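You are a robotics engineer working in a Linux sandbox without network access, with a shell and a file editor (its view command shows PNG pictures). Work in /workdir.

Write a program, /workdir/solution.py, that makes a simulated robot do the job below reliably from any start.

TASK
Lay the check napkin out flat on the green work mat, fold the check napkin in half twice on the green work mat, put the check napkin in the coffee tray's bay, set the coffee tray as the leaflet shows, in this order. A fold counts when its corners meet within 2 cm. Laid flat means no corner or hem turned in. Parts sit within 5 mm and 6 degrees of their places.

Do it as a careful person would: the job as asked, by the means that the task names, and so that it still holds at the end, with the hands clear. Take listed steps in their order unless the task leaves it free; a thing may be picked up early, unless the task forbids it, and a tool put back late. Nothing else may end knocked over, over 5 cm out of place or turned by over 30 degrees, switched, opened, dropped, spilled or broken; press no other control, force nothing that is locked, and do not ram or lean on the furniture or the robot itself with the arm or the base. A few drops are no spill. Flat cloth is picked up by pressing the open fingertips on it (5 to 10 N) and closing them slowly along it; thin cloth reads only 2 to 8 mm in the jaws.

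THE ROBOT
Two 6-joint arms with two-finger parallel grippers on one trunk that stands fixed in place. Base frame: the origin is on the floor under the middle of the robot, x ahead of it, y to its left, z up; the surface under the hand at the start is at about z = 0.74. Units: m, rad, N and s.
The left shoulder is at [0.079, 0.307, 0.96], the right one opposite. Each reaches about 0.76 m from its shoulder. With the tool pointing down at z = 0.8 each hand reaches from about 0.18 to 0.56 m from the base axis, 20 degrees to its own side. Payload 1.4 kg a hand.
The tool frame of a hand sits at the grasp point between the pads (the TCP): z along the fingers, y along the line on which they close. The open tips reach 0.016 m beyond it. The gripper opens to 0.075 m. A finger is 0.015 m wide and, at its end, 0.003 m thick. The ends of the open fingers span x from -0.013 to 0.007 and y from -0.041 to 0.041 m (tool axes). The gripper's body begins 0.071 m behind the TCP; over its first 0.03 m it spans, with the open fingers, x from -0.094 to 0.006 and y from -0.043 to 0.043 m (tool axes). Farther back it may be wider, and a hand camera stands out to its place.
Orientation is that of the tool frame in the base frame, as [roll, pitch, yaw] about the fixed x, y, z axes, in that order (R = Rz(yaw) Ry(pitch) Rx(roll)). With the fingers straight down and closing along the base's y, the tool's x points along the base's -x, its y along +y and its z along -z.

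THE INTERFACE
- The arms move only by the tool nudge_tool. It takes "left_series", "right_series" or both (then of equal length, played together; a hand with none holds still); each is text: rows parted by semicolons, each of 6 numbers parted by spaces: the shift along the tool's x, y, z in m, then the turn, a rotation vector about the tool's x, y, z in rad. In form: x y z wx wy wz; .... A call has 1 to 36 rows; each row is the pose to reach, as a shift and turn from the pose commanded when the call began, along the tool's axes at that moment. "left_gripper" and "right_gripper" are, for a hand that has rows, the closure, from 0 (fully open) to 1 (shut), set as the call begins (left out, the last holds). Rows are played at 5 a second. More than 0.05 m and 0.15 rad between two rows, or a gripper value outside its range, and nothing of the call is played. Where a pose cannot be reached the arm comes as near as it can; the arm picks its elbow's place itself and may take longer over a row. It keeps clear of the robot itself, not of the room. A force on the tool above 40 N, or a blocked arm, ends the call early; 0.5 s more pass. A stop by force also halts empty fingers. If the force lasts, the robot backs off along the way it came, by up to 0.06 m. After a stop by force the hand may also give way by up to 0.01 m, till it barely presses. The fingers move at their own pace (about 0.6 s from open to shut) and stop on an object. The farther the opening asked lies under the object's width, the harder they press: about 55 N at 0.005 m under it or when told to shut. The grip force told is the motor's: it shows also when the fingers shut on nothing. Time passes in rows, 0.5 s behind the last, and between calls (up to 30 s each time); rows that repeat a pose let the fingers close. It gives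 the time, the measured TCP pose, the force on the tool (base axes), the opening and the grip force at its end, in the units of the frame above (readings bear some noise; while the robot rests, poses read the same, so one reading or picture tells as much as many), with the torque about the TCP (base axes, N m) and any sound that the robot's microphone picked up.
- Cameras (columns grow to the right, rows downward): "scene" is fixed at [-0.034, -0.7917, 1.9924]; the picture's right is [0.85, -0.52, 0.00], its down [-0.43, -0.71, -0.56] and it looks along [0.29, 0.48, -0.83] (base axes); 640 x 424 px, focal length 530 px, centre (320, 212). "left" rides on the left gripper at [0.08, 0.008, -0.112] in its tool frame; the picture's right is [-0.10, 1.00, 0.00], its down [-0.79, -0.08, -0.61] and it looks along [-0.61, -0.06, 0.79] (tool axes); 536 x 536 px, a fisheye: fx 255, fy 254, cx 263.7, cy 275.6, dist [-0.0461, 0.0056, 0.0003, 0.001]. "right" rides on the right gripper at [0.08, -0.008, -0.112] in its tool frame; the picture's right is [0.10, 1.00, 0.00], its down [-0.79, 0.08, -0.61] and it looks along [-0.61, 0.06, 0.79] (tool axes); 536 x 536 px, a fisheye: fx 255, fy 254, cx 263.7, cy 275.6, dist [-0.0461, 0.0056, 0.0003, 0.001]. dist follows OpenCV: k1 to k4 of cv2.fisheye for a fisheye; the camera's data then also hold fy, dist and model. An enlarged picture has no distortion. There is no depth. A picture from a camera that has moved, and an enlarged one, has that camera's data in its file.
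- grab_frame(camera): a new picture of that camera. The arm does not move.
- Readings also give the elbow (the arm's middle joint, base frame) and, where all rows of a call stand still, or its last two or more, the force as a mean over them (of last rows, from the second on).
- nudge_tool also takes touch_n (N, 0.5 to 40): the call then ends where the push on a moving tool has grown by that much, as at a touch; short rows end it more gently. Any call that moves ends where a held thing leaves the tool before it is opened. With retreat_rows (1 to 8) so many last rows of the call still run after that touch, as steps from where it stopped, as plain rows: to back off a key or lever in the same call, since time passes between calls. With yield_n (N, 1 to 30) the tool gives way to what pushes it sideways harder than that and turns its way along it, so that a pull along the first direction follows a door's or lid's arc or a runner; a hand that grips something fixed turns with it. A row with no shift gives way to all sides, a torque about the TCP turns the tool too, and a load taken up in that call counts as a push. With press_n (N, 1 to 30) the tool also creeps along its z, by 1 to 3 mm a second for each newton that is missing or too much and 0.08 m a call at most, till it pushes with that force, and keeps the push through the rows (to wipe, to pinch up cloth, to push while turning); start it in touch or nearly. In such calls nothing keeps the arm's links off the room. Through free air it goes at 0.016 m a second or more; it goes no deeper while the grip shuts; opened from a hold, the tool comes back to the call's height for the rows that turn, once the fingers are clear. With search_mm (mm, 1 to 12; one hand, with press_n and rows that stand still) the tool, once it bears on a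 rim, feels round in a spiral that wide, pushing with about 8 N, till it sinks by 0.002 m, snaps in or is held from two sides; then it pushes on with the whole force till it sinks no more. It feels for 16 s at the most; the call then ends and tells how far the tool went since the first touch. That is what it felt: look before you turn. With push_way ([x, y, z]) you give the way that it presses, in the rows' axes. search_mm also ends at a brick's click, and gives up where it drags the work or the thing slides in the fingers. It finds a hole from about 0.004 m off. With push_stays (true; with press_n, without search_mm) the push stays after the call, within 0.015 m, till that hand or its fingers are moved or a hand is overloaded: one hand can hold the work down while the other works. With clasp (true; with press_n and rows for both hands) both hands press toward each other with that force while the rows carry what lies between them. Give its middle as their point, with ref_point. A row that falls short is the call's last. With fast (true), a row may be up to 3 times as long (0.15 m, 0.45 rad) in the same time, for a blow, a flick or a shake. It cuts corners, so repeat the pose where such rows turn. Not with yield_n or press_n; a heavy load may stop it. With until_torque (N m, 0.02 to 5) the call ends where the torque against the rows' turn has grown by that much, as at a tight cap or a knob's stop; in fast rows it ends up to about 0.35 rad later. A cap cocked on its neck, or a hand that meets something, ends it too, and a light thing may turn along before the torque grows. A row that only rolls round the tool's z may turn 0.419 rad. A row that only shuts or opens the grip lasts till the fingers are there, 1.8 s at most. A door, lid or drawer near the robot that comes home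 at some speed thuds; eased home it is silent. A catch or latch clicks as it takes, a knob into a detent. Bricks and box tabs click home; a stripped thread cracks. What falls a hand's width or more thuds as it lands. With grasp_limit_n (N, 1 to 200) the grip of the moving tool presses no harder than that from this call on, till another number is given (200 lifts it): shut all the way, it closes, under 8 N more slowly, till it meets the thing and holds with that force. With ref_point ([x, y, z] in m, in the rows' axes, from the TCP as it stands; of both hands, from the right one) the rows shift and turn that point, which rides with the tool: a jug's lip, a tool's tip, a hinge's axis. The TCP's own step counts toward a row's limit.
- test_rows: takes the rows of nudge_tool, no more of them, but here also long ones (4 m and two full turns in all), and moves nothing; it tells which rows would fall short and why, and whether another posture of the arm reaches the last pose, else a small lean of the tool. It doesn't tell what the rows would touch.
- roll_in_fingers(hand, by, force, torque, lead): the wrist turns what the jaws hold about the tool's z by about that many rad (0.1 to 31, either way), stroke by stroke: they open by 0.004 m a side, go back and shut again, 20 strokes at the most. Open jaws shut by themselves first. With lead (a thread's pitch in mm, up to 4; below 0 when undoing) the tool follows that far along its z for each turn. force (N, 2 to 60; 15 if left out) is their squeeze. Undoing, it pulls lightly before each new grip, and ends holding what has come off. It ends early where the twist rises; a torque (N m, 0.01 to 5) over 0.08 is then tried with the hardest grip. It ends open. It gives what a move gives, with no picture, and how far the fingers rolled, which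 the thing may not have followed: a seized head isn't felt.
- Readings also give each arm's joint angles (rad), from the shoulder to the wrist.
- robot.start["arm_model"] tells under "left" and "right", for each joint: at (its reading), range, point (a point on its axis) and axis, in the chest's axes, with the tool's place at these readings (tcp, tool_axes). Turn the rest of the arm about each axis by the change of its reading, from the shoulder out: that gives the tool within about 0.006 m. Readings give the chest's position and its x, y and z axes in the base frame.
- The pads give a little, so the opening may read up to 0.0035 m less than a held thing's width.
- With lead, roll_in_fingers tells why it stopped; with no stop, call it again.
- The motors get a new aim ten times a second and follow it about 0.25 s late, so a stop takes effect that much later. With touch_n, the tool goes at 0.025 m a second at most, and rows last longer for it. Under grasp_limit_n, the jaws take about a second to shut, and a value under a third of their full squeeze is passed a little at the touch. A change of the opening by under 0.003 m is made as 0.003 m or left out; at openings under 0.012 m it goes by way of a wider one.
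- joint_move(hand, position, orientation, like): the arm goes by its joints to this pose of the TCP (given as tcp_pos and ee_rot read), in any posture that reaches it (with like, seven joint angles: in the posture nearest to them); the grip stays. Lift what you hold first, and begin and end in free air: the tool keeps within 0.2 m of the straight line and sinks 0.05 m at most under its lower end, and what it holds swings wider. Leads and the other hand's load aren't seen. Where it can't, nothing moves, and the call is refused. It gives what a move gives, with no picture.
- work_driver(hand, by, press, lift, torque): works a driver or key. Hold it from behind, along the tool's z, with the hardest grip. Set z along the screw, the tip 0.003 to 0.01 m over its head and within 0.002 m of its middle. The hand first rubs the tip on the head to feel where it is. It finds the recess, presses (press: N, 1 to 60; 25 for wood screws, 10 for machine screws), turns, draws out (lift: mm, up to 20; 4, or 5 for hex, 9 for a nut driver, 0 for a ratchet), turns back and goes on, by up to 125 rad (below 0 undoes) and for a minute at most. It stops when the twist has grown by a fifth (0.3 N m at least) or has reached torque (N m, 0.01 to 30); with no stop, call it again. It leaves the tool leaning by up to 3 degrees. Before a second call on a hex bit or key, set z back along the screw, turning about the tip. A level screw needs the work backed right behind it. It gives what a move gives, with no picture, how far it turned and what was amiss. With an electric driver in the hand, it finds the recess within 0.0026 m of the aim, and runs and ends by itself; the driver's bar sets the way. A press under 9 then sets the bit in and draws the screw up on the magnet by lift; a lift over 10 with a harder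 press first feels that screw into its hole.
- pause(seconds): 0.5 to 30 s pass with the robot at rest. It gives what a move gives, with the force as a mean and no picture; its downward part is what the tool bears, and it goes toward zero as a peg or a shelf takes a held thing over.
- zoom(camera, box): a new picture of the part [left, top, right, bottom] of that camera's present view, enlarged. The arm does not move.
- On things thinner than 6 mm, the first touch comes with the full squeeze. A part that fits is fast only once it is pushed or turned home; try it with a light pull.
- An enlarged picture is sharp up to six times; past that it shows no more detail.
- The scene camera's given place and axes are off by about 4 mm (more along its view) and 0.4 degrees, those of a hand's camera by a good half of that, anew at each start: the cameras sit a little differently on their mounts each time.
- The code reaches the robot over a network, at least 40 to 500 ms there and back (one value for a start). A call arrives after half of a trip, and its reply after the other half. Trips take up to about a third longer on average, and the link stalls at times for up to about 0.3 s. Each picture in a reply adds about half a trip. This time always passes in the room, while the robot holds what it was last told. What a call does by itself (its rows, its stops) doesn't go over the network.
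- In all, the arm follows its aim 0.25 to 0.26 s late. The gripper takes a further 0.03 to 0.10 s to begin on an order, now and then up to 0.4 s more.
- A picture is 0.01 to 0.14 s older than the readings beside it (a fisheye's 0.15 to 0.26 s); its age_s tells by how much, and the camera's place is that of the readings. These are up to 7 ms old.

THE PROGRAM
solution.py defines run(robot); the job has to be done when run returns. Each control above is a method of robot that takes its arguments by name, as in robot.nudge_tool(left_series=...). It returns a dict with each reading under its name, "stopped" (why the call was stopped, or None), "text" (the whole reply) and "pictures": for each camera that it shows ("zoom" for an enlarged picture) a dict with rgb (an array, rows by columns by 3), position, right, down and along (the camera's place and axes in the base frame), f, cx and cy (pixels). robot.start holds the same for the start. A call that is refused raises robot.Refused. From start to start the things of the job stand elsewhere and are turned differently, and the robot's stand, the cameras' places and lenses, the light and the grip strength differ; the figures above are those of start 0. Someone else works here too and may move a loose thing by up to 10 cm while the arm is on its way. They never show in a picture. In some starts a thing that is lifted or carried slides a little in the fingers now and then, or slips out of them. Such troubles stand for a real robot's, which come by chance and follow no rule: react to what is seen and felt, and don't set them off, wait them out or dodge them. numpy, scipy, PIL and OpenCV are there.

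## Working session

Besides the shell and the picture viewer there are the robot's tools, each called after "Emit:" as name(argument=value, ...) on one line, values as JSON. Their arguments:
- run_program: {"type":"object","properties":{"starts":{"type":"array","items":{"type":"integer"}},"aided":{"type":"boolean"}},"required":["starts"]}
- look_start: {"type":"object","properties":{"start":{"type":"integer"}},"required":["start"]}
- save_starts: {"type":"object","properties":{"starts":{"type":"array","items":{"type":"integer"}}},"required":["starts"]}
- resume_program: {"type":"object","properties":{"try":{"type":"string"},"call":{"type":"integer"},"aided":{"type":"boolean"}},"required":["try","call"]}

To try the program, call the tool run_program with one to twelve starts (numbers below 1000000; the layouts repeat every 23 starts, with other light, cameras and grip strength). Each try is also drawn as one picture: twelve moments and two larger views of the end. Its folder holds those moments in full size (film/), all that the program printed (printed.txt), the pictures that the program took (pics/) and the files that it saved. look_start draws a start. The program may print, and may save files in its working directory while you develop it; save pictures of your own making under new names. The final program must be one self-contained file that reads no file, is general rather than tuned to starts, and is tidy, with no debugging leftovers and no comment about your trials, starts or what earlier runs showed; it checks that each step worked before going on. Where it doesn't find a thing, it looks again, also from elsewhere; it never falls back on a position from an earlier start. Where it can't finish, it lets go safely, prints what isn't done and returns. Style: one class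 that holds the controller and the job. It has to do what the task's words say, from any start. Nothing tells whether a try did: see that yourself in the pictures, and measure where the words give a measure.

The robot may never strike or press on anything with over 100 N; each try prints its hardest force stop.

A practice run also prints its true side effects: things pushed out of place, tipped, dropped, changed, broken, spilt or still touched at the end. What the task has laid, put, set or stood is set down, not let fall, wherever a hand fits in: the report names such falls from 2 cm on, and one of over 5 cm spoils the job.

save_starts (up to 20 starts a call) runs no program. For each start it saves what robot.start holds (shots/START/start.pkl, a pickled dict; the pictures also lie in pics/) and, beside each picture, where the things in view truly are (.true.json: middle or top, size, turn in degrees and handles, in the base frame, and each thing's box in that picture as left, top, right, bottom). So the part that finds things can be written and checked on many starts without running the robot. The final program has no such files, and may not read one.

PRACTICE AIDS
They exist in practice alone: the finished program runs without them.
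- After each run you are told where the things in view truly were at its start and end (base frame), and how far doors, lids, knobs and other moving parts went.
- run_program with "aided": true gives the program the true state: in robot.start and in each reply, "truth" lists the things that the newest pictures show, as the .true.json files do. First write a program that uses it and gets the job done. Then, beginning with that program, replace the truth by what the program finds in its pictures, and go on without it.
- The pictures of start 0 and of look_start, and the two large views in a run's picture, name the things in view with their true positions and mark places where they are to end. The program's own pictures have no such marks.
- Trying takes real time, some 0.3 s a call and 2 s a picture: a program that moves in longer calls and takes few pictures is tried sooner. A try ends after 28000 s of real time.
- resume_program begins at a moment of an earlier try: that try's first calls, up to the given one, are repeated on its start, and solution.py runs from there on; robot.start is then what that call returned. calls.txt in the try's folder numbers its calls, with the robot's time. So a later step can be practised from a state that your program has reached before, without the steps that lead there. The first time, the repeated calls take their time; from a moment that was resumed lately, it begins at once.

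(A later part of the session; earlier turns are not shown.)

```bash
cd /workdir && cat src/k_motion.py
```

```text
class Trouble(Exception):
    """A step did not work."""


class CoffeeJob:
    """Controls the two arms and does the job."""

    def __init__(self, robot):
        self.robot = robot
        self.reply = robot.start
        self.arms = {hand: self.make_arm(hand) for hand in HANDS}
        self.mounts = {hand: self.mount(hand, robot.start["pictures"][hand]) for hand in HANDS}
        self.goal = {}
        self.sightings = []     # of the cork insert; the calibration rests on them
        self.trays = []         # each pose in which the coffee tray was seen, the present one last
        self.tray_moved = True
        self.mat_edge = None
        self.crockery = None
        self.tried = []         # where the napkin was last taken hold of
        self.done = 0           # how many of the leaflet's steps
        for hand in HANDS:
            self.take_reading_as_goal(hand)

    # ------------------------------------------------------------ moving

    def make_arm(self, hand):
        model, chest = self.reply["arm_model"][hand], np.array(self.reply["chest position"])
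        limits = np.array(model["range"])[JOINTS]
        arm = {"at": np.array(model["at"])[JOINTS], "axis": unit(np.array(model["axis"])[JOINTS]),
               "point": np.array(model["point"])[JOINTS] + chest, "tcp": model["tcp"] + chest,
               "axes": Rotation.from_matrix(np.transpose(model["tool_axes"])).as_matrix(),
               "low": limits[:, 0] + [0.1, 0.1, 0.45, 0.1, 0.1, 0.06],
               "high": limits[:, 1] - [0.1, 0.1, 0.1, 0.07, 0.1, 0.06], "error": np.zeros(12)}
        return {**arm, "home": inverse(arm, [0.35, 0.3 * SIDE[hand], 0.9], pointing(0))[0]}

    def shoulder(self, hand):
        return self.arms[hand]["point"][0, :2]

    def reading(self, hand):
        """Joint angles, TCP and tool axes as the motors tell them."""
        return (np.array(self.reply[f"{hand}_joint angles"])[JOINTS],
                np.array(self.reply[f"{hand}_tcp_pos"]),
                Rotation.from_euler("xyz", self.reply[f"{hand}_ee_rot"]).as_matrix())

    def corrected(self, hand, reading, error):
        joints, tcp, axes = reading
        model_tcp, model_axes = forward(self.arms[hand], joints[None])[:2]
        tip, true_axes, _ = true_pose(self.arms[hand], joints[None], error)
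        return tip[0] + tcp - model_tcp[0], true_axes[0] @ model_axes[0].T @ axes

    def pose(self, hand):
        return self.corrected(hand, self.reading(hand), self.arms[hand]["error"])

    def width(self, hand):
        return self.reply[f"{hand}_grip_width"]

    def take_reading_as_goal(self, hand):
        joints, tcp, axes = self.reading(hand)
        self.arms[hand].update(joints=joints, sent=joints, aim=(tcp, axes), lag=np.zeros(6))
        self.goal[hand] = self.pose(hand)

    def move(self, paths, pace=0.045, hold=0, opening=None, push=None, **options):
        """Lead hands through poses, in step with each other. Paths maps a hand to one pose or to
        a list; opening maps a hand to its jaws' width; push to a force that it ends with."""
        paths = {h: path if isinstance(path, list) else [path] for h, path in paths.items()}
        rows = {hand: [self.goal[hand]] for hand in paths}
        for targets in zip(*paths.values()):
            legs = [(rows[hand][-1], target) for hand, target in zip(paths, targets)]
            turns = [rotation_vector(start[1].T @ end[1]) for start, end in legs]
            count = int(np.ceil(max(1, *(length(end[0] - start[0]) / pace for start, end in legs),
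                                    *(length(turn) / 0.13 for turn in turns))))
            for hand, (start, end), turn in zip(paths, legs, turns):
                rows[hand] += [(start[0] + share * (end[0] - start[0]), start[1] @ rotation(share * turn))
                               for share in np.arange(1, count + 1) / count]
        plans = {hand: leaning_inverse(self.arms[hand], *map(np.array, zip(*rows[hand][1:])))
                 for hand in paths}
        if not all(reached.all() for _, reached in plans.values()):
            raise Trouble("a pose is out of reach")
        series = {}
        for hand, (joints, _) in plans.items():
            arm, series[hand] = self.arms[hand], []
            for row in joints:
                arm["lag"] = np.clip(arm["lag"] + row - arm["joints"], -FRICTION_LAG, FRICTION_LAG)
                arm["joints"] = row
                series[hand].append(row + arm["lag"])
            if push and hand in push:
                jacobian = true_pose(arm, joints[-1:], arm["error"])[2][0]
                bend = jacobian[:, :3] @ push[hand] / STIFFNESS
                series[hand][-1] = series[hand][-1] + (len(joints) == 1) * bend
                series[hand] += [series[hand][-1] + share * bend for share in (0.5, 1.0) if len(joints) > 1]
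            self.goal[hand] = rows[hand][-1]
        count = max(map(len, series.values())) + hold
        self.play({hand: joints + joints[-1:] * (count - len(joints))
                   for hand, joints in series.items()}, opening, **options)

    def play(self, series, opening=None, slips=False, **options):
        """Send rows of joint angles as tool poses, within the limits of a row and of a call."""
        knots = {h: np.array([self.arms[h]["sent"], *rows]) for h, rows in series.items()}
        needs = []
        for hand, joints in knots.items():
            tcp, axes = forward(self.arms[hand], joints)[:2]
            needs += [length(np.diff(tcp, axis=0)) / 0.047,
                      length(rotation_vector(axes[:-1].transpose(0, 2, 1) @ axes[1:])) / 0.142]
        counts = np.maximum(np.ceil(np.max(needs, 0)), 1).astype(int)
        fine = {hand: np.vstack([np.linspace(a, b, n + 1)[1:] for a, b, n in zip(q, q[1:], counts)])
                for hand, q in knots.items()}
        for hand, width in (opening or {}).items():
            options[f"{hand}_gripper"] = float(np.clip(1 - width / JAW, 0, 1))
        for first in range(0, counts.sum(), 36):
            for hand, joints in fine.items():
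                arm, joints = self.arms[hand], joints[first:first + 36]
                tcp, axes = forward(arm, joints)[:2]
                start, frame = arm["aim"]
                rows = np.c_[(tcp - start) @ frame, rotation_vector(frame.T @ axes)]
                options[f"{hand}_series"] = ";".join(" ".join(f"{v:.6f}" for v in row) for row in rows)
                arm.update(sent=joints[-1], aim=(tcp[-1], axes[-1]))
            self.reply = self.robot.nudge_tool(**options)
            if self.reply["stopped"] or (counts.sum() > 1 and any("out of reach" in key for key in self.reply)):
                for hand in series:
                    self.take_reading_as_goal(hand)
                if slips and "left the tool" in (self.reply["stopped"] or ""):
                    self.pr("SLIP")
                    return self.play({hand: [joints[-1]] for hand, joints in fine.items()})
                raise Trouble(self.reply["stopped"] or "an arm fell short")

    def jaws(self, opening, rows=1, **options):
        self.play({hand: [self.arms[hand]["sent"]] * rows for hand in opening}, opening, **options)

    def settle(self, hands, within=0.002, tries=3):
        """Work against the joints' friction till the fingertips stand over their goals."""
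        for _ in range(tries):
            series = {}
            for hand in hands:
                arm, (tip, axes) = self.arms[hand], self.pose(hand)
                want, want_axes, jacobian = (x[0] for x in true_pose(arm, arm["joints"][None], arm["error"]))
                if length((want - tip) * [1, 1, 0.4]) > within:
                    miss = np.linalg.solve(jacobian.T, np.r_[want - tip, rotation_vector(want_axes @ axes.T)])
                    trail = (arm["sent"] - arm["joints"] + miss) * np.sign(miss)
                    lag = np.sign(miss) * np.clip(trail, 0.7 * FRICTION_LAG, 3 * FRICTION_LAG)
                    arm["lag"] = np.where(np.abs(miss) > 0.002, lag, arm["sent"] - arm["joints"])
                    series[hand] = [arm["joints"] + arm["lag"]]
            if not series:
                return
            self.play(series)

    def raised(self, hand, z=CLEAR):
        tip, axes = self.goal[hand]
        return at_height(tip, max(tip[2], z)), axes

    def travel(self, targets, height=CLEAR, **options):
        """Go up, across and down to poses."""
        self.move({hand: [self.raised(hand, height), (at_height(tip, max(tip[2], height)), axes), (tip, axes)]
                   for hand, (tip, axes) in targets.items()}, **options)

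    def parked(self, hand):
        return at_height(self.shoulder(hand) + 0.24 * way(35 * SIDE[hand]), 0.97), pointing(20 * SIDE[hand], 10)

    def stance(self, hand, place, headings, heights=(TABLE, CLEAR), lean_cost=0.7, most_lean=45):
        """The cheapest (heading, lean) in which the hand reaches a place at these heights, or None.
        Headings holds (heading, cost) pairs."""
        bearing = heading_of(place[:2] - self.shoulder(hand))
        options = sorted((cost + lean_cost * lean + 0.1 * abs(wrap(heading - bearing)), wrap(heading), lean)
                         for heading, cost in headings if abs(wrap(heading - bearing)) < 108
                         for lean in range(0, most_lean + 1, 5))
        if not options:
            return None
        axes = np.array([pointing(heading, lean) for _, heading, lean in options])
        good = (place[0] + axes[:, 0] @ BULK[:, :3].T - BULK[:, 3]).min(1) > TRUNK
        axes = axes @ rotation([0, 0.09, 0])        # pressing bends the wrist
        for z in heights:
            good &= inverse(self.arms[hand], np.tile(at_height(place, z), (len(axes), 1)), axes)[1]
        return options[good.argmax()][1:] if good.any() else None

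    def room(self, poses, spare=0.0):
        """How far the arms in these poses stay from the crockery and, less a spare, from each other."""
        balls = []
        for hand, (tip, axes) in poses.items():
            joints = leaning_inverse(self.arms[hand], tip[None], axes[None])[0]
            tip, axes, _ = true_pose(self.arms[hand], joints, self.arms[hand]["error"])
            elbow, wrist = forward(self.arms[hand], joints)[2][0, 2:4]
            balls.append(np.r_[np.c_[tip + BULK[:, :3] @ axes[0].T, BULK[:, 3]],
                               np.c_[np.linspace(elbow, wrist, 6), np.full(6, 0.045)]])
        every = np.vstack(balls)
        beyond = np.c_[np.abs(unplaced(self.crockery, every)) - CROCKERY_HALF + 0.02, every[:, 2] - TABLE - 0.082]
        gaps = [length(np.maximum(beyond, 0)) - every[:, 3]]
        gaps += [length(a[:, None, :3] - b[:, :3]) - a[:, None, 3] - b[:, 3] - spare for a, b in permutations(balls, 2)]
        return min(gap.min() for gap in gaps)

    def attempt(self, action, *arguments, **options):
        """Whether an action goes through."""
        try:
            action(*arguments, **options)
        except (Trouble, self.robot.Refused) as trouble:
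            self.pr("ATTEMPT", trouble)
            return False
        return True

    def withdraw(self):
        """Take the hands to their parking poses. A call that ended early has left the motors'
        aim unknown, so each is given its pose outright."""
        for hand in HANDS + HANDS[:1]:
            self.attempt(self.travel, {hand: self.parked(hand)})
        for hand, arm in self.arms.items():
            tcp, axes = arm["aim"]
            self.attempt(lambda: setattr(self, "reply", self.robot.joint_move(
                hand=hand, position=list(tcp), orientation=list(Rotation.from_matrix(axes).as_euler("xyz")),
                like=list(np.insert(arm["sent"], 2, 0)))))
            self.pr("SYNC", hand, self.reply["text"][:150].replace("\n", " "), 1000 * (self.pose(hand)[0] - self.goal[hand][0]))

    # ------------------------------------------------------------ looking

    def look(self, camera):
        """A new view, taken at rest; a hand camera's place is corrected by the calibration."""
        for _ in range(4):
            picture = self.robot.grab_frame(camera=camera)["pictures"][camera]
            view = {**picture, "camera": camera,
                    "axes": np.array([picture[axis] for axis in ("right", "down", "along")])}
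            if camera == "scene":
                return view
            view.update(reading=self.reading(camera), opening=self.width(camera), mount=self.mount(camera, picture))
            if length(view["mount"][0] - self.mounts[camera][0]) < 0.001:
                break
            self.reply = self.robot.pause(seconds=0.5)
        return self.calibrated(view)

    def mount(self, hand, picture):
        """Where a hand's camera sits, from the fingertips and in the tool's axes."""
        _, tcp, axes = self.reading(hand)
        return ((picture["position"] - tcp) @ axes - [0, 0, TIP],
                np.array([picture[axis] for axis in ("right", "down", "along")]) @ axes)

    def calibrated(self, view):
        hand = view["camera"]
        if hand == "scene":
            return view
        error = self.arms[hand]["error"]
        tip, axes = self.corrected(hand, view["reading"], error)
        return {**view, "hand": (tip, axes), "position": tip + axes @ (view["mount"][0] + error[9:]),
                "axes": view["mount"][1] @ axes.T}

    def viewpoint(self, hand, place, z=1.03, back=0.10, turn=0.0):
        """A pose from which the hand's camera sees a place clear of the fingers."""
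        offset = place[:2] - self.shoulder(hand)
        reach = np.clip(length(offset) - back, 0.2, 0.42)
        lean = 20 + 60 * max(0, length(offset) - back - reach)
        return (at_height(self.shoulder(hand) + reach * unit(offset), z),
                pointing(heading_of(offset) + turn, min(lean, 45)))

    @property
    def tray(self):
        return self.trays[-1]

    def cork_middle(self):
        return placed(self.tray, [np.mean(CORK_SPAN[:2]), 0])

    def rough_trays(self, view, guess, known):
        """Poses from which to fit the coffee tray: where it is thought to be, then where its cork
        is found. Each comes with the view to use and the share of the outline that must fit."""
        if guess is None:
            area = (0.65, -0.2), (0.2, 0.35), np.arange(-48, 49, 4)
        else:
            area = placed(guess, [np.mean(CORK_SPAN[:2]), 0]), (0.13, 0.13), guess[2] + np.arange(-32, 33, 4)
            if known:
                yield guess, view, 0.7
        trials = [view] if known else [shifted(view, np.r_[np.radians(tilt) * view["axes"][0], 0, 0, 0],
                                               view["hand"][0]) for tilt in (-8, -4, 0, 4, 8)]
        (score, tray), trial = max(((search_cork(t, *area), t) for t in trials), key=lambda found: found[0][0])
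        if score > 0.25:
            yield tray, trial, 0.35 if score > 0.65 else 0.55

    def sight_tray(self, view, guess=None):
        """Find the cork insert in a view and add that to the calibration. Tells whether it was found."""
        camera = view["camera"]
        known = camera == "scene" or any(seen["camera"] == camera for seen in self.sightings)
        for tray, trial, needed in self.rough_trays(view, self.tray if guess is None and self.trays else guess, known):
            if camera == "scene":
                pivot, frame = at_height(tray, CORK_TOP), np.eye(3)
                leeway, noise = [0.002, 0.002, 0.1, 0.03, 0.03, 0.001], [1, 1, 0.008, 0.01, 0.01, 1]
            else:
                frame = trial["axes"].T @ view["mount"][1]
                pivot = trial["position"] - frame @ view["mount"][0]
                leeway, noise = [0.03 if known else 0.1] * 2 + [0.1, 0.03, 0.03, 0.015], [0.006] * 3 + [0.0012] * 3
            change, covariance, share, miss = fit_cork(trial, tray, pivot, np.array(leeway), self.set_parts(tray))
            if share > needed and miss < 0.42:
                break
        else:
            return False
        if not self.trays or (known and (length(tray[:2] - self.tray[:2]) > 0.035
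                                         or abs(tray[2] - self.tray[2]) > 8)):
            self.tray_moved = True
        if self.tray_moved:
            self.trays.append(tray)
            self.tray_moved = False
        back = about_z(tray[2]).T
        spreads, directions = np.linalg.eigh(4 * covariance + np.diag(np.square(noise)))
        self.sightings.append({
            "camera": camera, "reading": view.get("reading", (pivot, frame)), "tray": len(self.trays) - 1,
            "place": back @ (pivot + change[3:] - at_height(tray, 0.0)),
            "axes": back @ rotation(change[:3]) @ frame,
            "weight": (directions / np.sqrt(np.abs(spreads))).T})
        self.calibrate()
        return True

    def calibrate(self):
        """Fit both arms' errors and the coffee tray's poses to the sightings."""
        def misses(state):
            errors, out = dict(zip(HANDS, state[:24].reshape(2, 12))), []
            for arm, error in zip(self.arms.values(), errors.values()):
                at_home = np.diff(forward(arm, arm["home"] + [0 * error[:6], error[:6]])[0], axis=0)[0]
                out.append((error + np.r_[np.zeros(6), at_home, 0, 0, 0]) / ARM_SPREAD)
            for seen in self.sightings:
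                tray, camera = state[24:].reshape(-1, 3)[seen["tray"]], seen["camera"]
                place, axes = seen["reading"][-2:]
                if camera != "scene":
                    place, axes = self.corrected(camera, seen["reading"], errors[camera])
                    place = place + axes @ errors[camera][9:]
                turn = about_z(tray[2])
                out.append(seen["weight"] @ np.r_[rotation_vector(turn @ seen["axes"] @ axes.T),
                                                  turn @ seen["place"] + at_height(tray, 0.0) - place])
            return np.concatenate(out)

        start = np.concatenate([self.arms[hand]["error"] for hand in HANDS] + self.trays)
        scale = np.r_[ARM_SPREAD, ARM_SPREAD, [0.01, 0.01, 2] * len(self.trays)]
        state = least_squares(misses, start, loss="soft_l1", f_scale=2, x_scale=scale, max_nfev=6).x
        self.trays = list(state[24:].reshape(-1, 3))
        for hand, error in zip(HANDS, state[:24].reshape(2, 12)):
            self.arms[hand]["error"] = error

    def survey(self):
        """Find the coffee tray, the mat and the crockery tray, and calibrate both hands."""
        self.travel({hand: self.parked(hand) for hand in HANDS}, opening=dict.fromkeys(HANDS, JAW))
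        views = [self.look("scene")]
        self.sight_tray(views[0])
        for hand, other in (("right", "left"), ("left", "right")):
            for attempt, (z, back, turn) in enumerate(((1.03, 0.14, 15), (0.98, 0.06, -15), (1.06, 0.18, 0),
                                                       (0.98, 0.02, 0), (1.06, 0.24, -25))):
                place = self.cork_middle() if self.trays else np.array([0.65, -0.4 + 0.1 * attempt])
                self.travel({hand: self.viewpoint(hand, place, z, back, turn), other: self.parked(other)}, hold=1)
                views.append(self.look(hand))
                self.sight_tray(views[-1])
                if sum(seen["camera"] == hand for seen in self.sightings) == 2:
                    break
            else:
                raise Trouble(f"the {hand} hand's camera doesn't find the coffee tray")
        for place in ((0.42, 0.25), (0.42, 0.45), (0.5, 0.1)):
            self.travel({"left": self.viewpoint("left", np.array(place))}, hold=1)
            views.append(self.look("left"))
            self.mat_edge, self.crockery, score = survey_mat([self.calibrated(view) for view in views], self.tray)
            self.pr('MAT',self.mat_edge,self.crockery,score)
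            if score > 0.5:
                return
        raise Trouble("the crockery tray isn't found")

    # ------------------------------------------------------------ sliding the coffee tray

    def find_tray(self, hand, guess=None):
        for z, back, turn in ((0.96, 0.12, 0), (1.04, 0.16, 20), (1.04, 0.08, -20)):
            cork = placed(self.tray if guess is None else guess, [np.mean(CORK_SPAN[:2]), 0])
            self.travel({hand: self.viewpoint(hand, cork, z, back, turn)}, hold=1)
            if self.sight_tray(self.look(hand), guess) or self.sight_tray(self.look("scene"), guess):
                return
        raise Trouble("the coffee tray isn't found")

    def rim_grip(self, poses):
        """A place on the bay's rim and the tool's axes, both in the tray's frame, by which the
        right hand can lead the tray through these poses."""
        grips = [((x, side * RIM[1]), 0) for x in (-0.06, -0.11, -0.16) for side in (-1, 1)]
        grips.insert(0 if abs(poses[0][2] - poses[-1][2]) > 45 else len(grips), ((-RIM[0], 0.0), -90))
        for lean in (0, 10, 20, 30):
            for place, turn in grips:
                tips = [at_height(placed(pose, place), z) for pose in poses for z in (TABLE + 0.008, CLEAR)]
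                axes = [pointing(pose[2] + turn, lean) for pose in poses for _ in range(2)]
                if min(tip[0] for tip in tips) > 0.2 and inverse(self.arms["right"], tips, axes)[1].all():
                    return np.array(place), pointing(turn, lean)
        raise Trouble("the coffee tray's rim is out of reach")

    def route_to(self, target):
        """Poses of the coffee tray on a way that keeps it clear of what stands farther back. It
        makes a quarter turn on the right, about the end of its bay."""
        if abs(target[2] - self.tray[2]) > 45:
            stops = [[max(target, self.tray, key=lambda pose: pose[2])[0], -0.31, 90]]
        else:
            nearer = min(self.tray[0], target[0])
            stops = [[nearer, *self.tray[1:]], [nearer, *target[1:]]]
        ends = [np.r_[placed(np.array(pose), [-RIM[0], 0]), pose[2]] for pose in (self.tray, *stops, target)]
        steps = np.vstack([np.linspace(a, b, 7)[1:] for a, b in zip(ends, ends[1:])
                           if length((b - a) * [1, 1, 0.002]) > 0.005])
        return [np.r_[placed(end, [RIM[0], 0]), end[2]] for end in steps]

    def slide_tray(self, target, within=0.02):
        """Slide the coffee tray over the table by its rim to a pose."""
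        hand = "right"
        for _ in range(5):
            if length(self.tray[:2] - target[:2]) < within and abs(self.tray[2] - target[2]) < 8:
                return
            route = self.route_to(target)
            place, axes = self.rim_grip([self.tray] + route)

            def on_rim(pose, z=TABLE + 0.0095):
                return at_height(placed(pose, place), z), about_z(pose[2]) @ axes

            self.travel({hand: on_rim(self.tray, TABLE + 0.07), "left": self.parked("left")},
                        opening={hand: 0.028}, hold=1)
            planned = self.tray
            if not self.sight_tray(self.look(hand)):
                self.find_tray(hand)
                self.travel({hand: on_rim(self.tray, TABLE + 0.07)})
            if length(self.tray[:2] - planned[:2]) > 0.02:
                continue
            self.move({hand: [on_rim(self.tray, TABLE + 0.04), on_rim(self.tray)]}, pace=0.02)
            self.settle([hand], within=0.003, tries=2)
            self.jaws({hand: 0}, grasp_limit_n=200)
            if 0.003 < self.width(hand) < 0.012:
                self.move({hand: [on_rim(pose) for pose in route]}, pace=0.025)
                guess = target
            else:
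                guess = self.tray
            self.jaws({hand: 0.022})
            self.tray_moved = True
            self.find_tray(hand, guess)
        raise Trouble("the coffee tray doesn't go where it should")
```

```bash
cd /workdir && cat src/a_head.py src/d_napkin.py src/dev.py ex.py e_cloth.py; cat lr.sh mk.sh tops.py
```

```text
"""Lay a napkin flat, fold it twice, put it in the coffee tray's bay and set the tray.

Lengths are in metres. Headings and leans given as plain numbers are in degrees. A hand's pose
is (place of the fingertips, tool axes), both in the base frame and corrected by the calibration.
"""
from itertools import permutations, product

import cv2
import numpy as np
from scipy.ndimage import binary_fill_holes, map_coordinates
from scipy.optimize import least_squares
from scipy.spatial.transform import Rotation

HANDS = ("left", "right")
SIDE = {"left": 1, "right": -1}
UP = np.array([0.0, 0.0, 1.0])
TABLE = 0.74
CLEAR = TABLE + 0.115           # fingertips at this height pass over everything on the mat
MAT_DEPTH = 0.51

# The arms.
TIP = 0.016                     # from the TCP to the fingertips
JAW = 0.075
JOINTS = [0, 1, 3, 4, 5, 6]     # the readings also list a joint that never moves
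STIFFNESS = np.array([80.0, 80.0, 80.0, 10.0, 10.0, 10.0])
FRICTION_LAG = np.array([0.004, 0.013, 0.010, 0.008, 0.005, 0.007])
# Balls (x, y, z, radius) that cover a hand, from the fingertips and in the tool's axes.
BULK = np.array([[-0.015, 0, -0.04, 0.028], [-0.065, 0, -0.085, 0.035], [-0.044, 0, -0.1, 0.055],
                 [-0.06, 0.035, -0.11, 0.035], [-0.06, -0.035, -0.11, 0.035], [-0.044, 0, -0.16, 0.045],
                 [-0.044, 0, -0.21, 0.055], [0.08, 0, -0.128, 0.028]])
TRUNK = 0.172                   # the hands keep ahead of this x
# How far off an arm may be: its joints, its fingertips at the home pose, its camera's mount.
ARM_SPREAD = np.array([0.008, 0.012, 0.016, 0.05, 0.025, 0.04] + [0.003] * 6)

# The coffee tray, in its own frame: x from its middle toward the cork insert.
TRAY_HALF = np.array([0.215, 0.125])
BAY = -0.095
BAY_FLOOR = TABLE + 0.006
CORK_TOP = TABLE + 0.018
RIM = np.array([0.2115, 0.1215])   # from the middle to the rim's crest
CORK_SPAN = (0.020, 0.209, 0.119)
HOLES = {"far left": (0.155, 0.075, 0.023), "far middle": (0.155, 0.0, 0.028),
         "far right": (0.155, -0.075, 0.023), "near left": (0.065, 0.075, 0.026),
         "near middle": (0.065, 0.0, 0.022), "near right": (0.065, -0.075, 0.026)}

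# The crockery. A part's profile lists (height, radius) from its foot to its top. The pads
# take it at the height of its grip, where it has its width.
CROCKERY_HALF = np.array([0.18, 0.095])
CROCKERY_FLOOR = TABLE + 0.005
PARTS = {
    "beaker": {"profile": [(0.002, 0.0242), (0.052, 0.0255)], "mouth": 0.0228, "grip": 0.038, "width": 0.05},
    "lid": {"profile": [(0.005, 0.0265), (0.01, 0.0268)], "mouth": 0, "grip": 0.023, "width": 0.015},
    "pot": {"profile": [(0.002, 0.0262), (0.05, 0.027)], "mouth": 0.0243, "grip": 0.037, "width": 0.054},
    "pourer": {"profile": [(0.002, 0.0203), (0.042, 0.021), (0.066, 0.0175)], "mouth": 0.0143,
               "grip": 0.036, "width": 0.042},
    "tumbler": {"profile": [(0.002, 0.0208), (0.075, 0.0225)], "mouth": 0, "grip": 0.045, "width": 0.044},
}
MOUTH_POINTS = 24
KNOB = 0.028                    # the lid's height with its knob
PLUG = 0.005                    # how far the lid sinks into the pot
LID_SEAT = 0.043                # and how high above the pot's foot it then lies
TAKE_GAP = 0.02                 # how much wider than a part the jaws are as they come down on it
SET_GAP = 0.011                 # and as they leave it
GRIP_FORCE = 35
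SAG = 0.012                     # how far an arm may sink under a part's weight
# The leaflet's steps.
SETTING = [("tumbler", "far right"), ("tumbler", "far left"), ("pot", "far middle"), ("lid", "far middle"),
           ("beaker", "near right"), ("beaker", "near left"), ("pourer", "near middle")]

NAPKIN = 0.328
CHECK = 0.0296                  # the period of its pattern
PINCH = 0.04                    # the jaws' opening that takes up one layer
STUB = 0.04                     # from a corner to a pinch on its hem; nearer, the corner curls
SCOOP = 0.054                   # the jaws' opening that takes all layers at an edge
PLEAT = 0.049                   # how much of the cloth they gather there
CELL = 0.002                    # of the maps in which it is measured

# ---------------------------------------------------------------- finding the napkin

def disc(radius):
    size = 2 * int(round(radius / CELL)) + 1
    return cv2.getStructuringElement(cv2.MORPH_ELLIPSE, (size, size))


def grown(mask, radius):
    """The mask grown by a radius, or shrunk where that is negative."""
    change = cv2.dilate if radius > 0 else cv2.erode
    return change(mask.astype(np.uint8), disc(abs(radius))) > 0


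def blurred(image, sigma):
    return cv2.GaussianBlur(image.astype(np.float32), (0, 0), sigma / CELL)


def unhidden(view, points):
    """Which points lie in the picture and clear of the camera's own gripper."""
    pixels = project(view, points)
    free = ((pixels > 0) & (pixels < np.array(view["rgb"].shape[1::-1]) - 1)).all(-1)
    if "hand" in view:
        tip, axes = view["hand"]
        eye = (view["position"] - tip) @ axes
        rays = (points - view["position"]) @ axes
        x, y, _ = np.moveaxis(eye + rays * (-eye[2] / np.maximum(rays[..., 2:], 1e-3)), -1, 0)
        beside = np.abs(y) - view["opening"] / 2
        past = 0.009 - x
        free &= (past < 0) | (beside > 0.006 + 0.7 * past) | ((beside < -0.004 - 0.1 * past) & (past < 0.1))
    return free


def cloth_mask(rgb, free):
    """The largest patch of red and white check on the green mat."""
    green = free & (greenness(rgb) > 0.06)
    if green.sum() < 500:
        return np.zeros_like(free)
    red, blue = (tint - np.median(tint[green]) for tint in tints(rgb))
    light = free * rgb[..., 0] / np.median(rgb[green, 0])
    spots = (red - blurred(np.clip(red, 0.25, 1), 0.008) > 0.1) & (red > 0.5) & (red + 2 * blue > 0.4)
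    spots = grown(grown(spots & (light > 0.55), -0.002), 0.002)
    white = (light > 1.35) | (free & (rgb[..., 0] > 245))
    rough = grown(spots, 0.026) & (red > 0.12) & (white | ((light > 0.5) & (red > 0.3)))
    count, labels = cv2.connectedComponents(grown(grown(rough, -0.004), 0.004).astype(np.uint8))
    votes = np.bincount(labels[spots], minlength=count + 1)[1:]
    if votes.max() < 40:
        return np.zeros_like(free)
    rough = binary_fill_holes(grown(grown(rough & grown(labels == 1 + votes.argmax(), 0.008), 0.004), -0.004))
    halfway = sum(change(rgb[..., 0], disc(0.008)) for change in (cv2.erode, cv2.dilate)) / 2
    mask = binary_fill_holes(grown(rough, -0.004) | (rough & (rgb[..., 0] > halfway)))
    return blurred(mask, 0.002) > 0.5


def within(pose, half, places):
    """Which places lie in a rectangle of these half sides."""
    return (np.abs(unplaced(pose, places)) < half).all(-1)


def weave_of(rgb, mask, places):
    """A complex field: its angle is four times the weave's heading, its size tells how plain
    the check is there (near one where the cloth lies flat)."""
    weight = blurred(mask, 0.016) + 1e-3
    red = tints(rgb)[0]
    red = mask * (red - blurred(mask * red, 0.016) / weight)
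    headings = np.arange(0, 180, 7.5)
    phases = [2 * np.pi / CHECK * places @ way(heading) for heading in headings]
    waves = np.array([np.hypot(blurred(red * np.cos(p), 0.016), blurred(red * np.sin(p), 0.016)) for p in phases])
    pairs = waves[:12] * waves[12:]
    field = np.tensordot(np.exp(4j * np.radians(headings[:12])), pairs, 1)
    return field / (0.55 * blurred(red ** 2, 0.016) * weight + 1e-6)


def read_napkin(view, middle, off_limits, half=0.29):
    """What a view shows of the napkin round a place, or None. Off_limits lists rectangles."""
    places = grid(middle, half, CELL)
    rgb = from_above(view, places, TABLE + 0.002)
    free = unhidden(view, at_height(places, TABLE))
    for pose, sides in off_limits:
        free &= ~within(pose, sides, places)
    mask = cloth_mask(rgb, free) & free
    contours = cv2.findContours(mask.astype(np.uint8), cv2.RETR_EXTERNAL, cv2.CHAIN_APPROX_NONE)[0]
    if mask.sum() * CELL ** 2 < 0.003:
        return None
    cells = max(contours, key=len)[:, 0, ::-1]
    free[[0, -1]] = free[:, [0, -1]] = False
    return {"places": places, "rgb": rgb, "free": free, "mask": mask, "outline": places[tuple(cells.T)],
            "cut": grown(~free, 0.004)[tuple(cells.T)], "middle": places[mask].mean(0),
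            "area": mask.sum() * (CELL / NAPKIN) ** 2, "weave": weave_of(rgb, mask, places),
            "depth": cv2.distanceTransform(mask.astype(np.uint8), cv2.DIST_L2, 5) * CELL - CELL / 2}


def looked_up(napkin, name, places):
    """The values of one of the napkin's maps at places."""
    cells = np.rint((places - napkin["places"][0, 0]) / CELL).astype(int)
    return napkin[name][tuple(np.moveaxis(np.clip(cells, 0, len(napkin["mask"]) - 1), -1, 0))]


def tips_of(napkin):
    """The outline's outer vertices, anticlockwise."""
    hull = cv2.convexHull(napkin["outline"].astype(np.float32))
    return cv2.approxPolyDP(hull, 0.007, True)[:, 0].astype(float)


def hems_of(napkin):
    """Stretches of the outline along which the cloth lies flat with its weave running that way.
    Gives the worth of each and, near its two ends, a place to pinch and the hem's heading there;
    the cloth lies to the left of that heading."""
    hems, outline = [], napkin["outline"]
    for start, end in permutations(tips_of(napkin), 2):
        span, along = length(end - start), unit(end - start)
        inward = along @ about_z(-90)[:2, :2]
        ahead, deep = (outline - start) @ along, (outline - start) @ inward
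        if not 0.6 * NAPKIN < span < 1.15 * NAPKIN or deep.min() < -0.04:
            continue
        run = np.arange(0, span, CELL)
        line = start + run[:, None] * along
        depths = np.arange(-0.042, 0.04, CELL / 2)
        inset = depths[looked_up(napkin, "mask", line[:, None] + depths[:, None] * inward).argmax(1)]
        edge = line + np.convolve(np.pad(inset, 10, "edge"), np.full(21, 1 / 21), "valid")[:, None] * inward
        headings = heading_of(np.gradient(edge, axis=0))
        weave = looked_up(napkin, "weave", edge + 0.02 * inward) * np.exp(-4j * np.radians(headings))
        fit = (weave / np.maximum(np.abs(weave), 0.6)).real - 0.04 * np.maximum(np.abs(wrap(headings - heading_of(along))) - 12, 0)
        # The sides that meet the hem tell where its corners are, even if these are turned in.
        first, last = (2 * outermost(ahead[deep < 0.045]) - outermost(ahead[deep < 0.09]) for outermost in (np.min, np.max))
        ends = [np.where((run > 0.02) & (run < span - 0.02), np.minimum(fit, 0.5) - 15 * np.abs(run - wanted), -9).argmax()
                for wanted in (min(first, 0) + STUB, max(last, span) - STUB)]
        if fit[ends].min() > 0 and ends[1] - ends[0] > 0.16 / CELL:
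            worth = (run[ends[1]] - run[ends[0]]) * (fit[ends].min() + np.maximum(fit, 0).mean()) / 2
            hems.append((worth, [(edge[i] + 0.008 * inward, headings[i] + np.degrees(np.angle(weave[i])) / 4) for i in ends]))
    return sorted(hems, key=lambda hem: -hem[0])


def quadrangle(napkin):
    """The four corners (anticlockwise) where the outline's sides meet, how far the cloth falls
    short of each, and how far the outline strays from its sides."""
    outline = napkin["outline"]
    corners = cv2.boxPoints(cv2.minAreaRect(outline.astype(np.float32))).astype(float)
    corners = corners[np.argsort(heading_of(corners - corners.mean(0)))]
    for _ in range(2):
        sides = np.roll(corners, -1, 0) - corners
        normals = unit(sides) @ about_z(90)[:2, :2]
        offsets = outline[:, None] - corners
        off, run = (offsets * normals).sum(2), (offsets * unit(sides)).sum(2)
        inner = (run > 0.02) & (run < length(sides) - 0.02) & (np.abs(off).argmin(1)[:, None] == range(4))
        if inner.sum(0).min() < 8:
            return corners, np.ones(4), 1.0
        lines = np.array([cv2.fitLine(outline[own].astype(np.float32), cv2.DIST_L1, 0, 1e-4, 1e-4)[:, 0]
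                          for own in inner.T], float)
        normals = lines[:, :2] @ about_z(90)[:2, :2]
        levels = (normals * lines[:, 2:]).sum(1)
        corners = np.array([np.linalg.lstsq(normals[[i - 1, i]], levels[[i - 1, i]], rcond=None)[0] for i in range(4)])
    return corners, length(outline[:, None] - corners).min(0), np.abs(off[inner]).max()


def side_middles(napkin):
    corners = quadrangle(napkin)[0]
    return (corners + np.roll(corners, 1, 0)) / 2


def halving_thread(napkin, heading):
    """Both ends, the right one first, of the thread that halves the napkin and runs about this
    way. It is followed by the pattern, so that skew and wrinkles don't mislead."""
    places, mask = napkin["places"], napkin["mask"]
    red = tints(napkin["rgb"])[0]
    red = mask * (red - blurred(mask * red, 0.016) / (blurred(mask, 0.016) + 1e-3))
    rate = 2 * np.pi / CHECK
    across = max(way(heading + 90 + np.arange(-8, 8.1, 0.5)),
                 key=lambda direction: abs((red * np.exp(-1j * rate * places @ direction)).sum()))
    wave = red * np.exp(-1j * rate * places @ across)
    wave = (blurred(wave.real, 0.016) + 1j * blurred(wave.imag, 0.016)) / wave.sum()
    counted = {**napkin, "count": places @ across + np.angle(wave) / rate}
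    outline = napkin["outline"]
    count = looked_up(counted, "count", outline)
    aside = (outline - napkin["middle"]) @ way(heading)
    ahead = (outline - napkin["middle"]) @ across
    half = np.mean([np.median(count[(np.abs(aside) < 0.09) & (side * ahead > 0)]) for side in (-1, 1)])
    return [outline[(side * aside > 0) & (np.abs(count - half) < 0.008)].mean(0) for side in (-1, 1)]


def shift_between(before, after, place, reach=0.04):
    """How far the cloth round a place lies shifted in a later reading, and the share that fits."""
    def marks(napkin, places):
        red = tints(looked_up(napkin, "rgb", places))[0]
        mask = looked_up(napkin, "mask", places)
        return (mask * (1 + 0.25 * np.tanh((red - np.median(red[mask])) / 0.15)) if mask.any() else mask).astype(np.float32)

    small, large = grid(place, 0.19, CELL), grid(place, 0.19 + reach, CELL)
    old, new = marks(before, small), marks(after, large)
    old_free, new_free = (looked_up(n, "free", p).astype(np.float32) for n, p in ((before, small), (after, large)))
    weight = old_free * (0.06 + np.exp(-(length(small - place) / 0.07) ** 2)).astype(np.float32)
    squares, overlap, count = (cv2.matchTemplate(a * new_free, b * weight, cv2.TM_CCORR) for a, b in
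                               ((new ** 2, 1), (new, old), (1, old ** 2)))
    shifts = grid((0, 0), reach, CELL)
    fit = 2 * overlap / (squares + count + 0.02 * (weight * old ** 2).sum() + 1e-6)
    merit = fit - length(shifts) ** 2 * 10
    near = np.maximum(merit - merit.max() + 0.004, 0) * (length(shifts - shifts.reshape(-1, 2)[merit.argmax()]) < 0.005)
    return np.tensordot(near, shifts, 2) / near.sum(), fit.flat[merit.argmax()]

import pickle, time
np.set_printoptions(precision=4,suppress=True,linewidth=170)
A=np.array
class Tap:
    def __init__(s,robot,job): s.r=robot; s.job=job; s.start=robot.start; s.Refused=getattr(robot,'Refused',Exception); s.n=0
    def __getattr__(s,name):
        def f(**k):
            r=getattr(s.r,name)(**k); s.n+=1
            if r.get('truth') is not None: s.job.truth=r['truth']
            return r
        return f
class Dev(CoffeeJob):
    def __init__(s,robot):
        s.logf=open('log.txt','w'); s.t0=time.time(); s.truth=robot.start.get('truth'); s.nv=0
        CoffeeJob.__init__(s,Tap(robot,s))
    def pr(s,*a): print(*a,file=s.logf,flush=True)
    def play(s,series,opening=None,**o):
        import sys
        f=sys._getframe(1); names=[]
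        while f and len(names)<3:
            if f.f_code.co_name not in('move','travel','<lambda>'): names.append(f.f_code.co_name)
            f=f.f_back
        try: CoffeeJob.play(s,series,opening,**o)
        except Trouble as e:
            s.pr('TROUBLE',e,[(k,v) for k,v in s.reply.items() if 'out of reach' in k]); raise
        finally:
            for h in series:
                p,R=s.pose(h)
                s.pr(' ','<'.join(names[:2]),'c%d'%s.robot.n,'t',s.reply['clock'],int(time.time()-s.t0),h[0],p.round(3),'err',((p-s.goal[h][0])*1000).round(0),'F',s.reply[h+'_contact_force'],'w',s.width(h),s.reply[h+'_grip_force'])
    def look(s,camera):
        v=CoffeeJob.look(s,camera); s.nv+=1
        import sys
        d={k:x for k,x in v.items() if k!='rgb'}; d['truth']=s.truth; d['by']=sys._getframe(1).f_code.co_name; d['png']=cv2.imencode('.png',v['rgb'])[1]; d['widths']={h:s.width(h) for h in HANDS}; d['poses']={h:s.pose(h) for h in HANDS}
        pickle.dump(d,open('view%03d.pkl'%s.nv,'wb')); s.pr('  view',s.nv,camera,d['by'])
        return v
    def sight_tray(s,view,guess=None):
        t=time.process_time(); r=CoffeeJob.sight_tray(s,view,guess)
        s.pr('SIGHT',view['camera'],s.tray.round(4) if r else None,len(s.trays),[np.r_[np.degrees(s.arms[h]['error'][:6]),1000*s.arms[h]['error'][6:]].round(1).tolist() for h in HANDS],'cpu %.1f'%(time.process_time()-t)); return r
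    def thing(s,n):
        t=s.truth['things'] if isinstance(s.truth,dict) else s.truth
        return [x for x in t if x['name']==n][0]
    def nap(s,tag=''):
        n=[x for x in (s.truth['things'] if isinstance(s.truth,dict) else s.truth or []) if x['name']=='check napkin']
        if not n: return np.zeros((0,3))
        n=n[0]; s.pr('NAP',tag,n['own_corners'],n['lies_open'],n['top_z']); return np.array(n['own_corners'])

    def save(s,tag):
        d={k:v for k,v in s.__dict__.items() if k not in('robot','logf','reply','t0')}; d['calls']=s.robot.n
        pickle.dump(d,open('state_%s.pkl'%tag,'wb')); s.pr('SAVED',tag,'call',s.robot.n,'clock',s.reply['clock'])
    def top(s,hand,place,tag='',z=1.04,back=0.12,turn=0):
        s.travel({hand:s.viewpoint(hand,A(place),z,back,turn)},hold=1); v=s.look(hand)
        im=from_above(v,grid(place,0.27,0.001),TABLE+0.002)[::-1,::-1,::-1].astype(np.uint8).copy()
        C=s.nap(tag)
        for i,c in enumerate(C): cv2.putText(im,str(i),(int(270-(c[1]-place[1])*1000)-4,int(270-(c[0]-place[0])*1000)+4),0,0.45,(255,0,0),1)
        cv2.imwrite('top%03d_%s.png'%(s.nv,tag),im); return C
    P={}
    def snap(s,tag):
        for h in s.P.get('snap',()):
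            im=s.robot.grab_frame(camera=h)['pictures'][h]['rgb']; s.ns=getattr(s,'ns',0)+1
            cv2.imwrite('snap%03d_%s_%s.png'%(s.ns,h[0],tag),im[110:340,130:400,::-1])
    def find_napkin(s):
        n=CoffeeJob.find_napkin(s); C=s.nap('look')
        im=cv2.resize(np.ascontiguousarray(n['rgb'][::-1,::-1,::-1]).astype(np.uint8),None,fx=1.5,fy=1.5); top=n['places'][-1,-1]
        px=lambda p:tuple(int(x) for x in np.rint(((top-A(p)[:2])[::-1]/CELL+.5)*1.5-.5))
        for i,c in enumerate(C): cv2.putText(im,str(i),px(c+A([-.005,.005,0])),0,0.45,(255,0,0),1)
        s.im=im; s.top_=top; s.imname='top%03d.png'%s.nv; cv2.imwrite(s.imname,im); s.save('v%d'%s.nv); return n
    def pinch(s,napkin,grips,*a,**k):
        px=lambda p:tuple(int(x) for x in np.rint(((s.top_-A(p)[:2])[::-1]/CELL+.5)*1.5-.5))
        for p,h,*l in grips.values():
            for sg in(1,-1): cv2.line(s.im,px(p+sg*.02*way(h+90)-.006*way(h)),px(p+sg*.02*way(h+90)+.01*way(h)),(0,0,0),2)
        cv2.imwrite(s.imname,s.im); return CoffeeJob.pinch(s,napkin,grips,*a,**k)
def resumed(robot,path):
    s=Dev.__new__(Dev); s.__dict__.update(pickle.load(open(path,'rb'))); s.logf=open('log.txt','w'); s.t0=time.time()
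    s.robot=Tap(robot,s); s.robot.n=s.calls; s.reply=robot.start; s.__dict__.setdefault('tried',[])
    if 'home' not in s.arms['left']:
        for h,arm in s.arms.items(): arm['error']=np.zeros(12); arm['home']=inverse(arm,[0.35,0.3*SIDE[h],0.9],pointing(0))[0]
        s.calibrate(); s.calibrate(); s.mounts={h:(A([0.0804,0.0079*SIDE[h],-0.128]),None) for h in HANDS}
    return s
def variant():
    import glob
    return max(int(f.split('/')[-1][:3]) for f in glob.glob('/workdir/runs/*'))
def lay4(j,tag):
    n=[x for x in (j.truth['things'] if isinstance(j.truth,dict) else j.truth or []) if x['name']=='check napkin']
    if not n: return
    C=A(n[0]['own_corners']); D=length(C[:,None]-C)[np.triu_indices(4,1)]
    j.pr('L',tag,'open',n[0]['lies_open'],'y',(1000*(C[:,1]-C[1,1])).round().astype(int).tolist(),'x',(1000*(C[:,0]-C[1,0])).round().astype(int).tolist(),'z',(1000*(C[:,2]-TABLE)).round().astype(int).tolist(),'D',np.sort(1000*D).round().astype(int).tolist(),'top %d'%(1000*(n[0]['top_z']-TABLE)),'hz %d'%(1000*(j.pose('right')[0][2]-TABLE)),'t',j.reply['clock'])
Dev.lay4=lay4
def truth_parts(t):
    t=t['things'] if isinstance(t,dict) else t
    return [(x['name'].split()[-1],A([*x['centre'][:2],x['foot_top_z'][0]]),x) for x in t if x['name'].split()[-1] in PARTS]
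def note(j,tag,kind,miss):
    out=''
    if j.truth:
        try:
            if tag.startswith('close'):
                p=min([p for kk,p,x in truth_parts(j.truth) if kk==kind],key=lambda p:length(p-miss)); miss=miss-p
            else:
                k=j.thing('coffee tray'); T=A([*k['centre'][:2],k['yaw']+90]); seat=seat_of(T,*SETTING[j.done-(tag=='set')])
                p,x=min([(p,x) for kk,p,x in truth_parts(j.truth) if kk==kind],key=lambda r:length(r[0]-seat)); out='true %s tilt %s'%((1000*(p-seat)).round(0),x['tilt'])
        except Exception as e: out=repr(e)
    j.pr('N',tag,kind,(1000*miss).round(1),out,'F',j.reply['left_contact_force'],'w',j.width('left'))
Dev.note=note
def found(j,r):
    T=truth_parts(j.truth) if j.truth else []
    j.pr('FOUND',*['%s %.2f/%d'%(k[:3],s,min(999,1000*min([length(q[:2]-p[:2]) for kk,q,_ in T if kk==k]+[9]))) for s,k,p in r])
Dev.found=found
def snap_set(j,kind):
    if j.truth: j.look('left'); j.note('set',kind,np.zeros(3))
Dev.snap_set=snap_set
def begin(robot):
    j=Dev(robot); j.survey(); j.clear_the_mat(); return j
def guarded(j,f):
    try: f()
    except Exception as e:
        import traceback; j.pr('END',traceback.format_exc()[-900:])
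def baylook(j,tag):
    n=j.napkin_in_bay(); j.lay4(tag)
    if n:
        f=j.folds_in(n); j.pr('L bay folds',f,(1000*(unplaced(j.tray,quadrangle(n)[0])-[BAY,0])).round().astype(int).tolist())
        im=cv2.resize(np.ascontiguousarray(n['rgb'][::-1,::-1,::-1]).astype(np.uint8),None,fx=2,fy=2); cv2.imwrite('top%03d.png'%j.nv,im)
def run(robot):
    j=Dev(robot); j.P={'steps':10}
    def f():
        j.survey(); j.clear_the_mat(); j.do_napkin(); baylook(j,'bay'); j.save('bay')
        j.slide_tray(j.beside); baylook(j,'beside')
    guarded(j,f)
#!/bin/bash
for d in $(for r in "$@"; do ls -d runs/${r}*; done); do echo == $d; grep -h "^L \|^TROUBLE\|SAVED [a-uw-z]\|^FAILED\|^SLANT\|^END\|^ATTEMPT${X:+\|$X}" $d/log.txt | cut -c1-${W:-170}; tail -n 2 $d/printed.txt | cut -c1-200; done
#!/bin/bash
# usage: mk.sh experiment.py
cat src/?_*.py | sed '/^def run(robot)/,$d' > solution.py; cat src/dev.py $1 >> solution.py; python3 -m py_compile solution.py
import cv2,glob,sys,numpy as np,os
K=float(os.environ.get('K',.5)); rows=[]
for d in sorted(x for a in sys.argv[1:] for x in glob.glob(f'runs/{a}*')):
    fs=sorted(glob.glob(d+'/top*.png'))[-int(os.environ.get('N',9)):]; r=[]
    for f in fs:
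        im=cv2.imread(f); m=int(im.shape[0]*.1); im=cv2.resize(im[m:-m,m:-m],(int(380*K),)*2,interpolation=cv2.INTER_AREA); cv2.putText(im,d.split('start')[1]+':'+f.split('top')[1][:-4],(2,12),0,.42,(0,255,255),1); r.append(im)
    if r: rows.append(np.hstack(r))
W=max(r.shape[1] for r in rows); cv2.imwrite('v/a.png',np.vstack([np.pad(r,((0,0),(0,W-r.shape[1]),(0,0))) for r in rows]))
```

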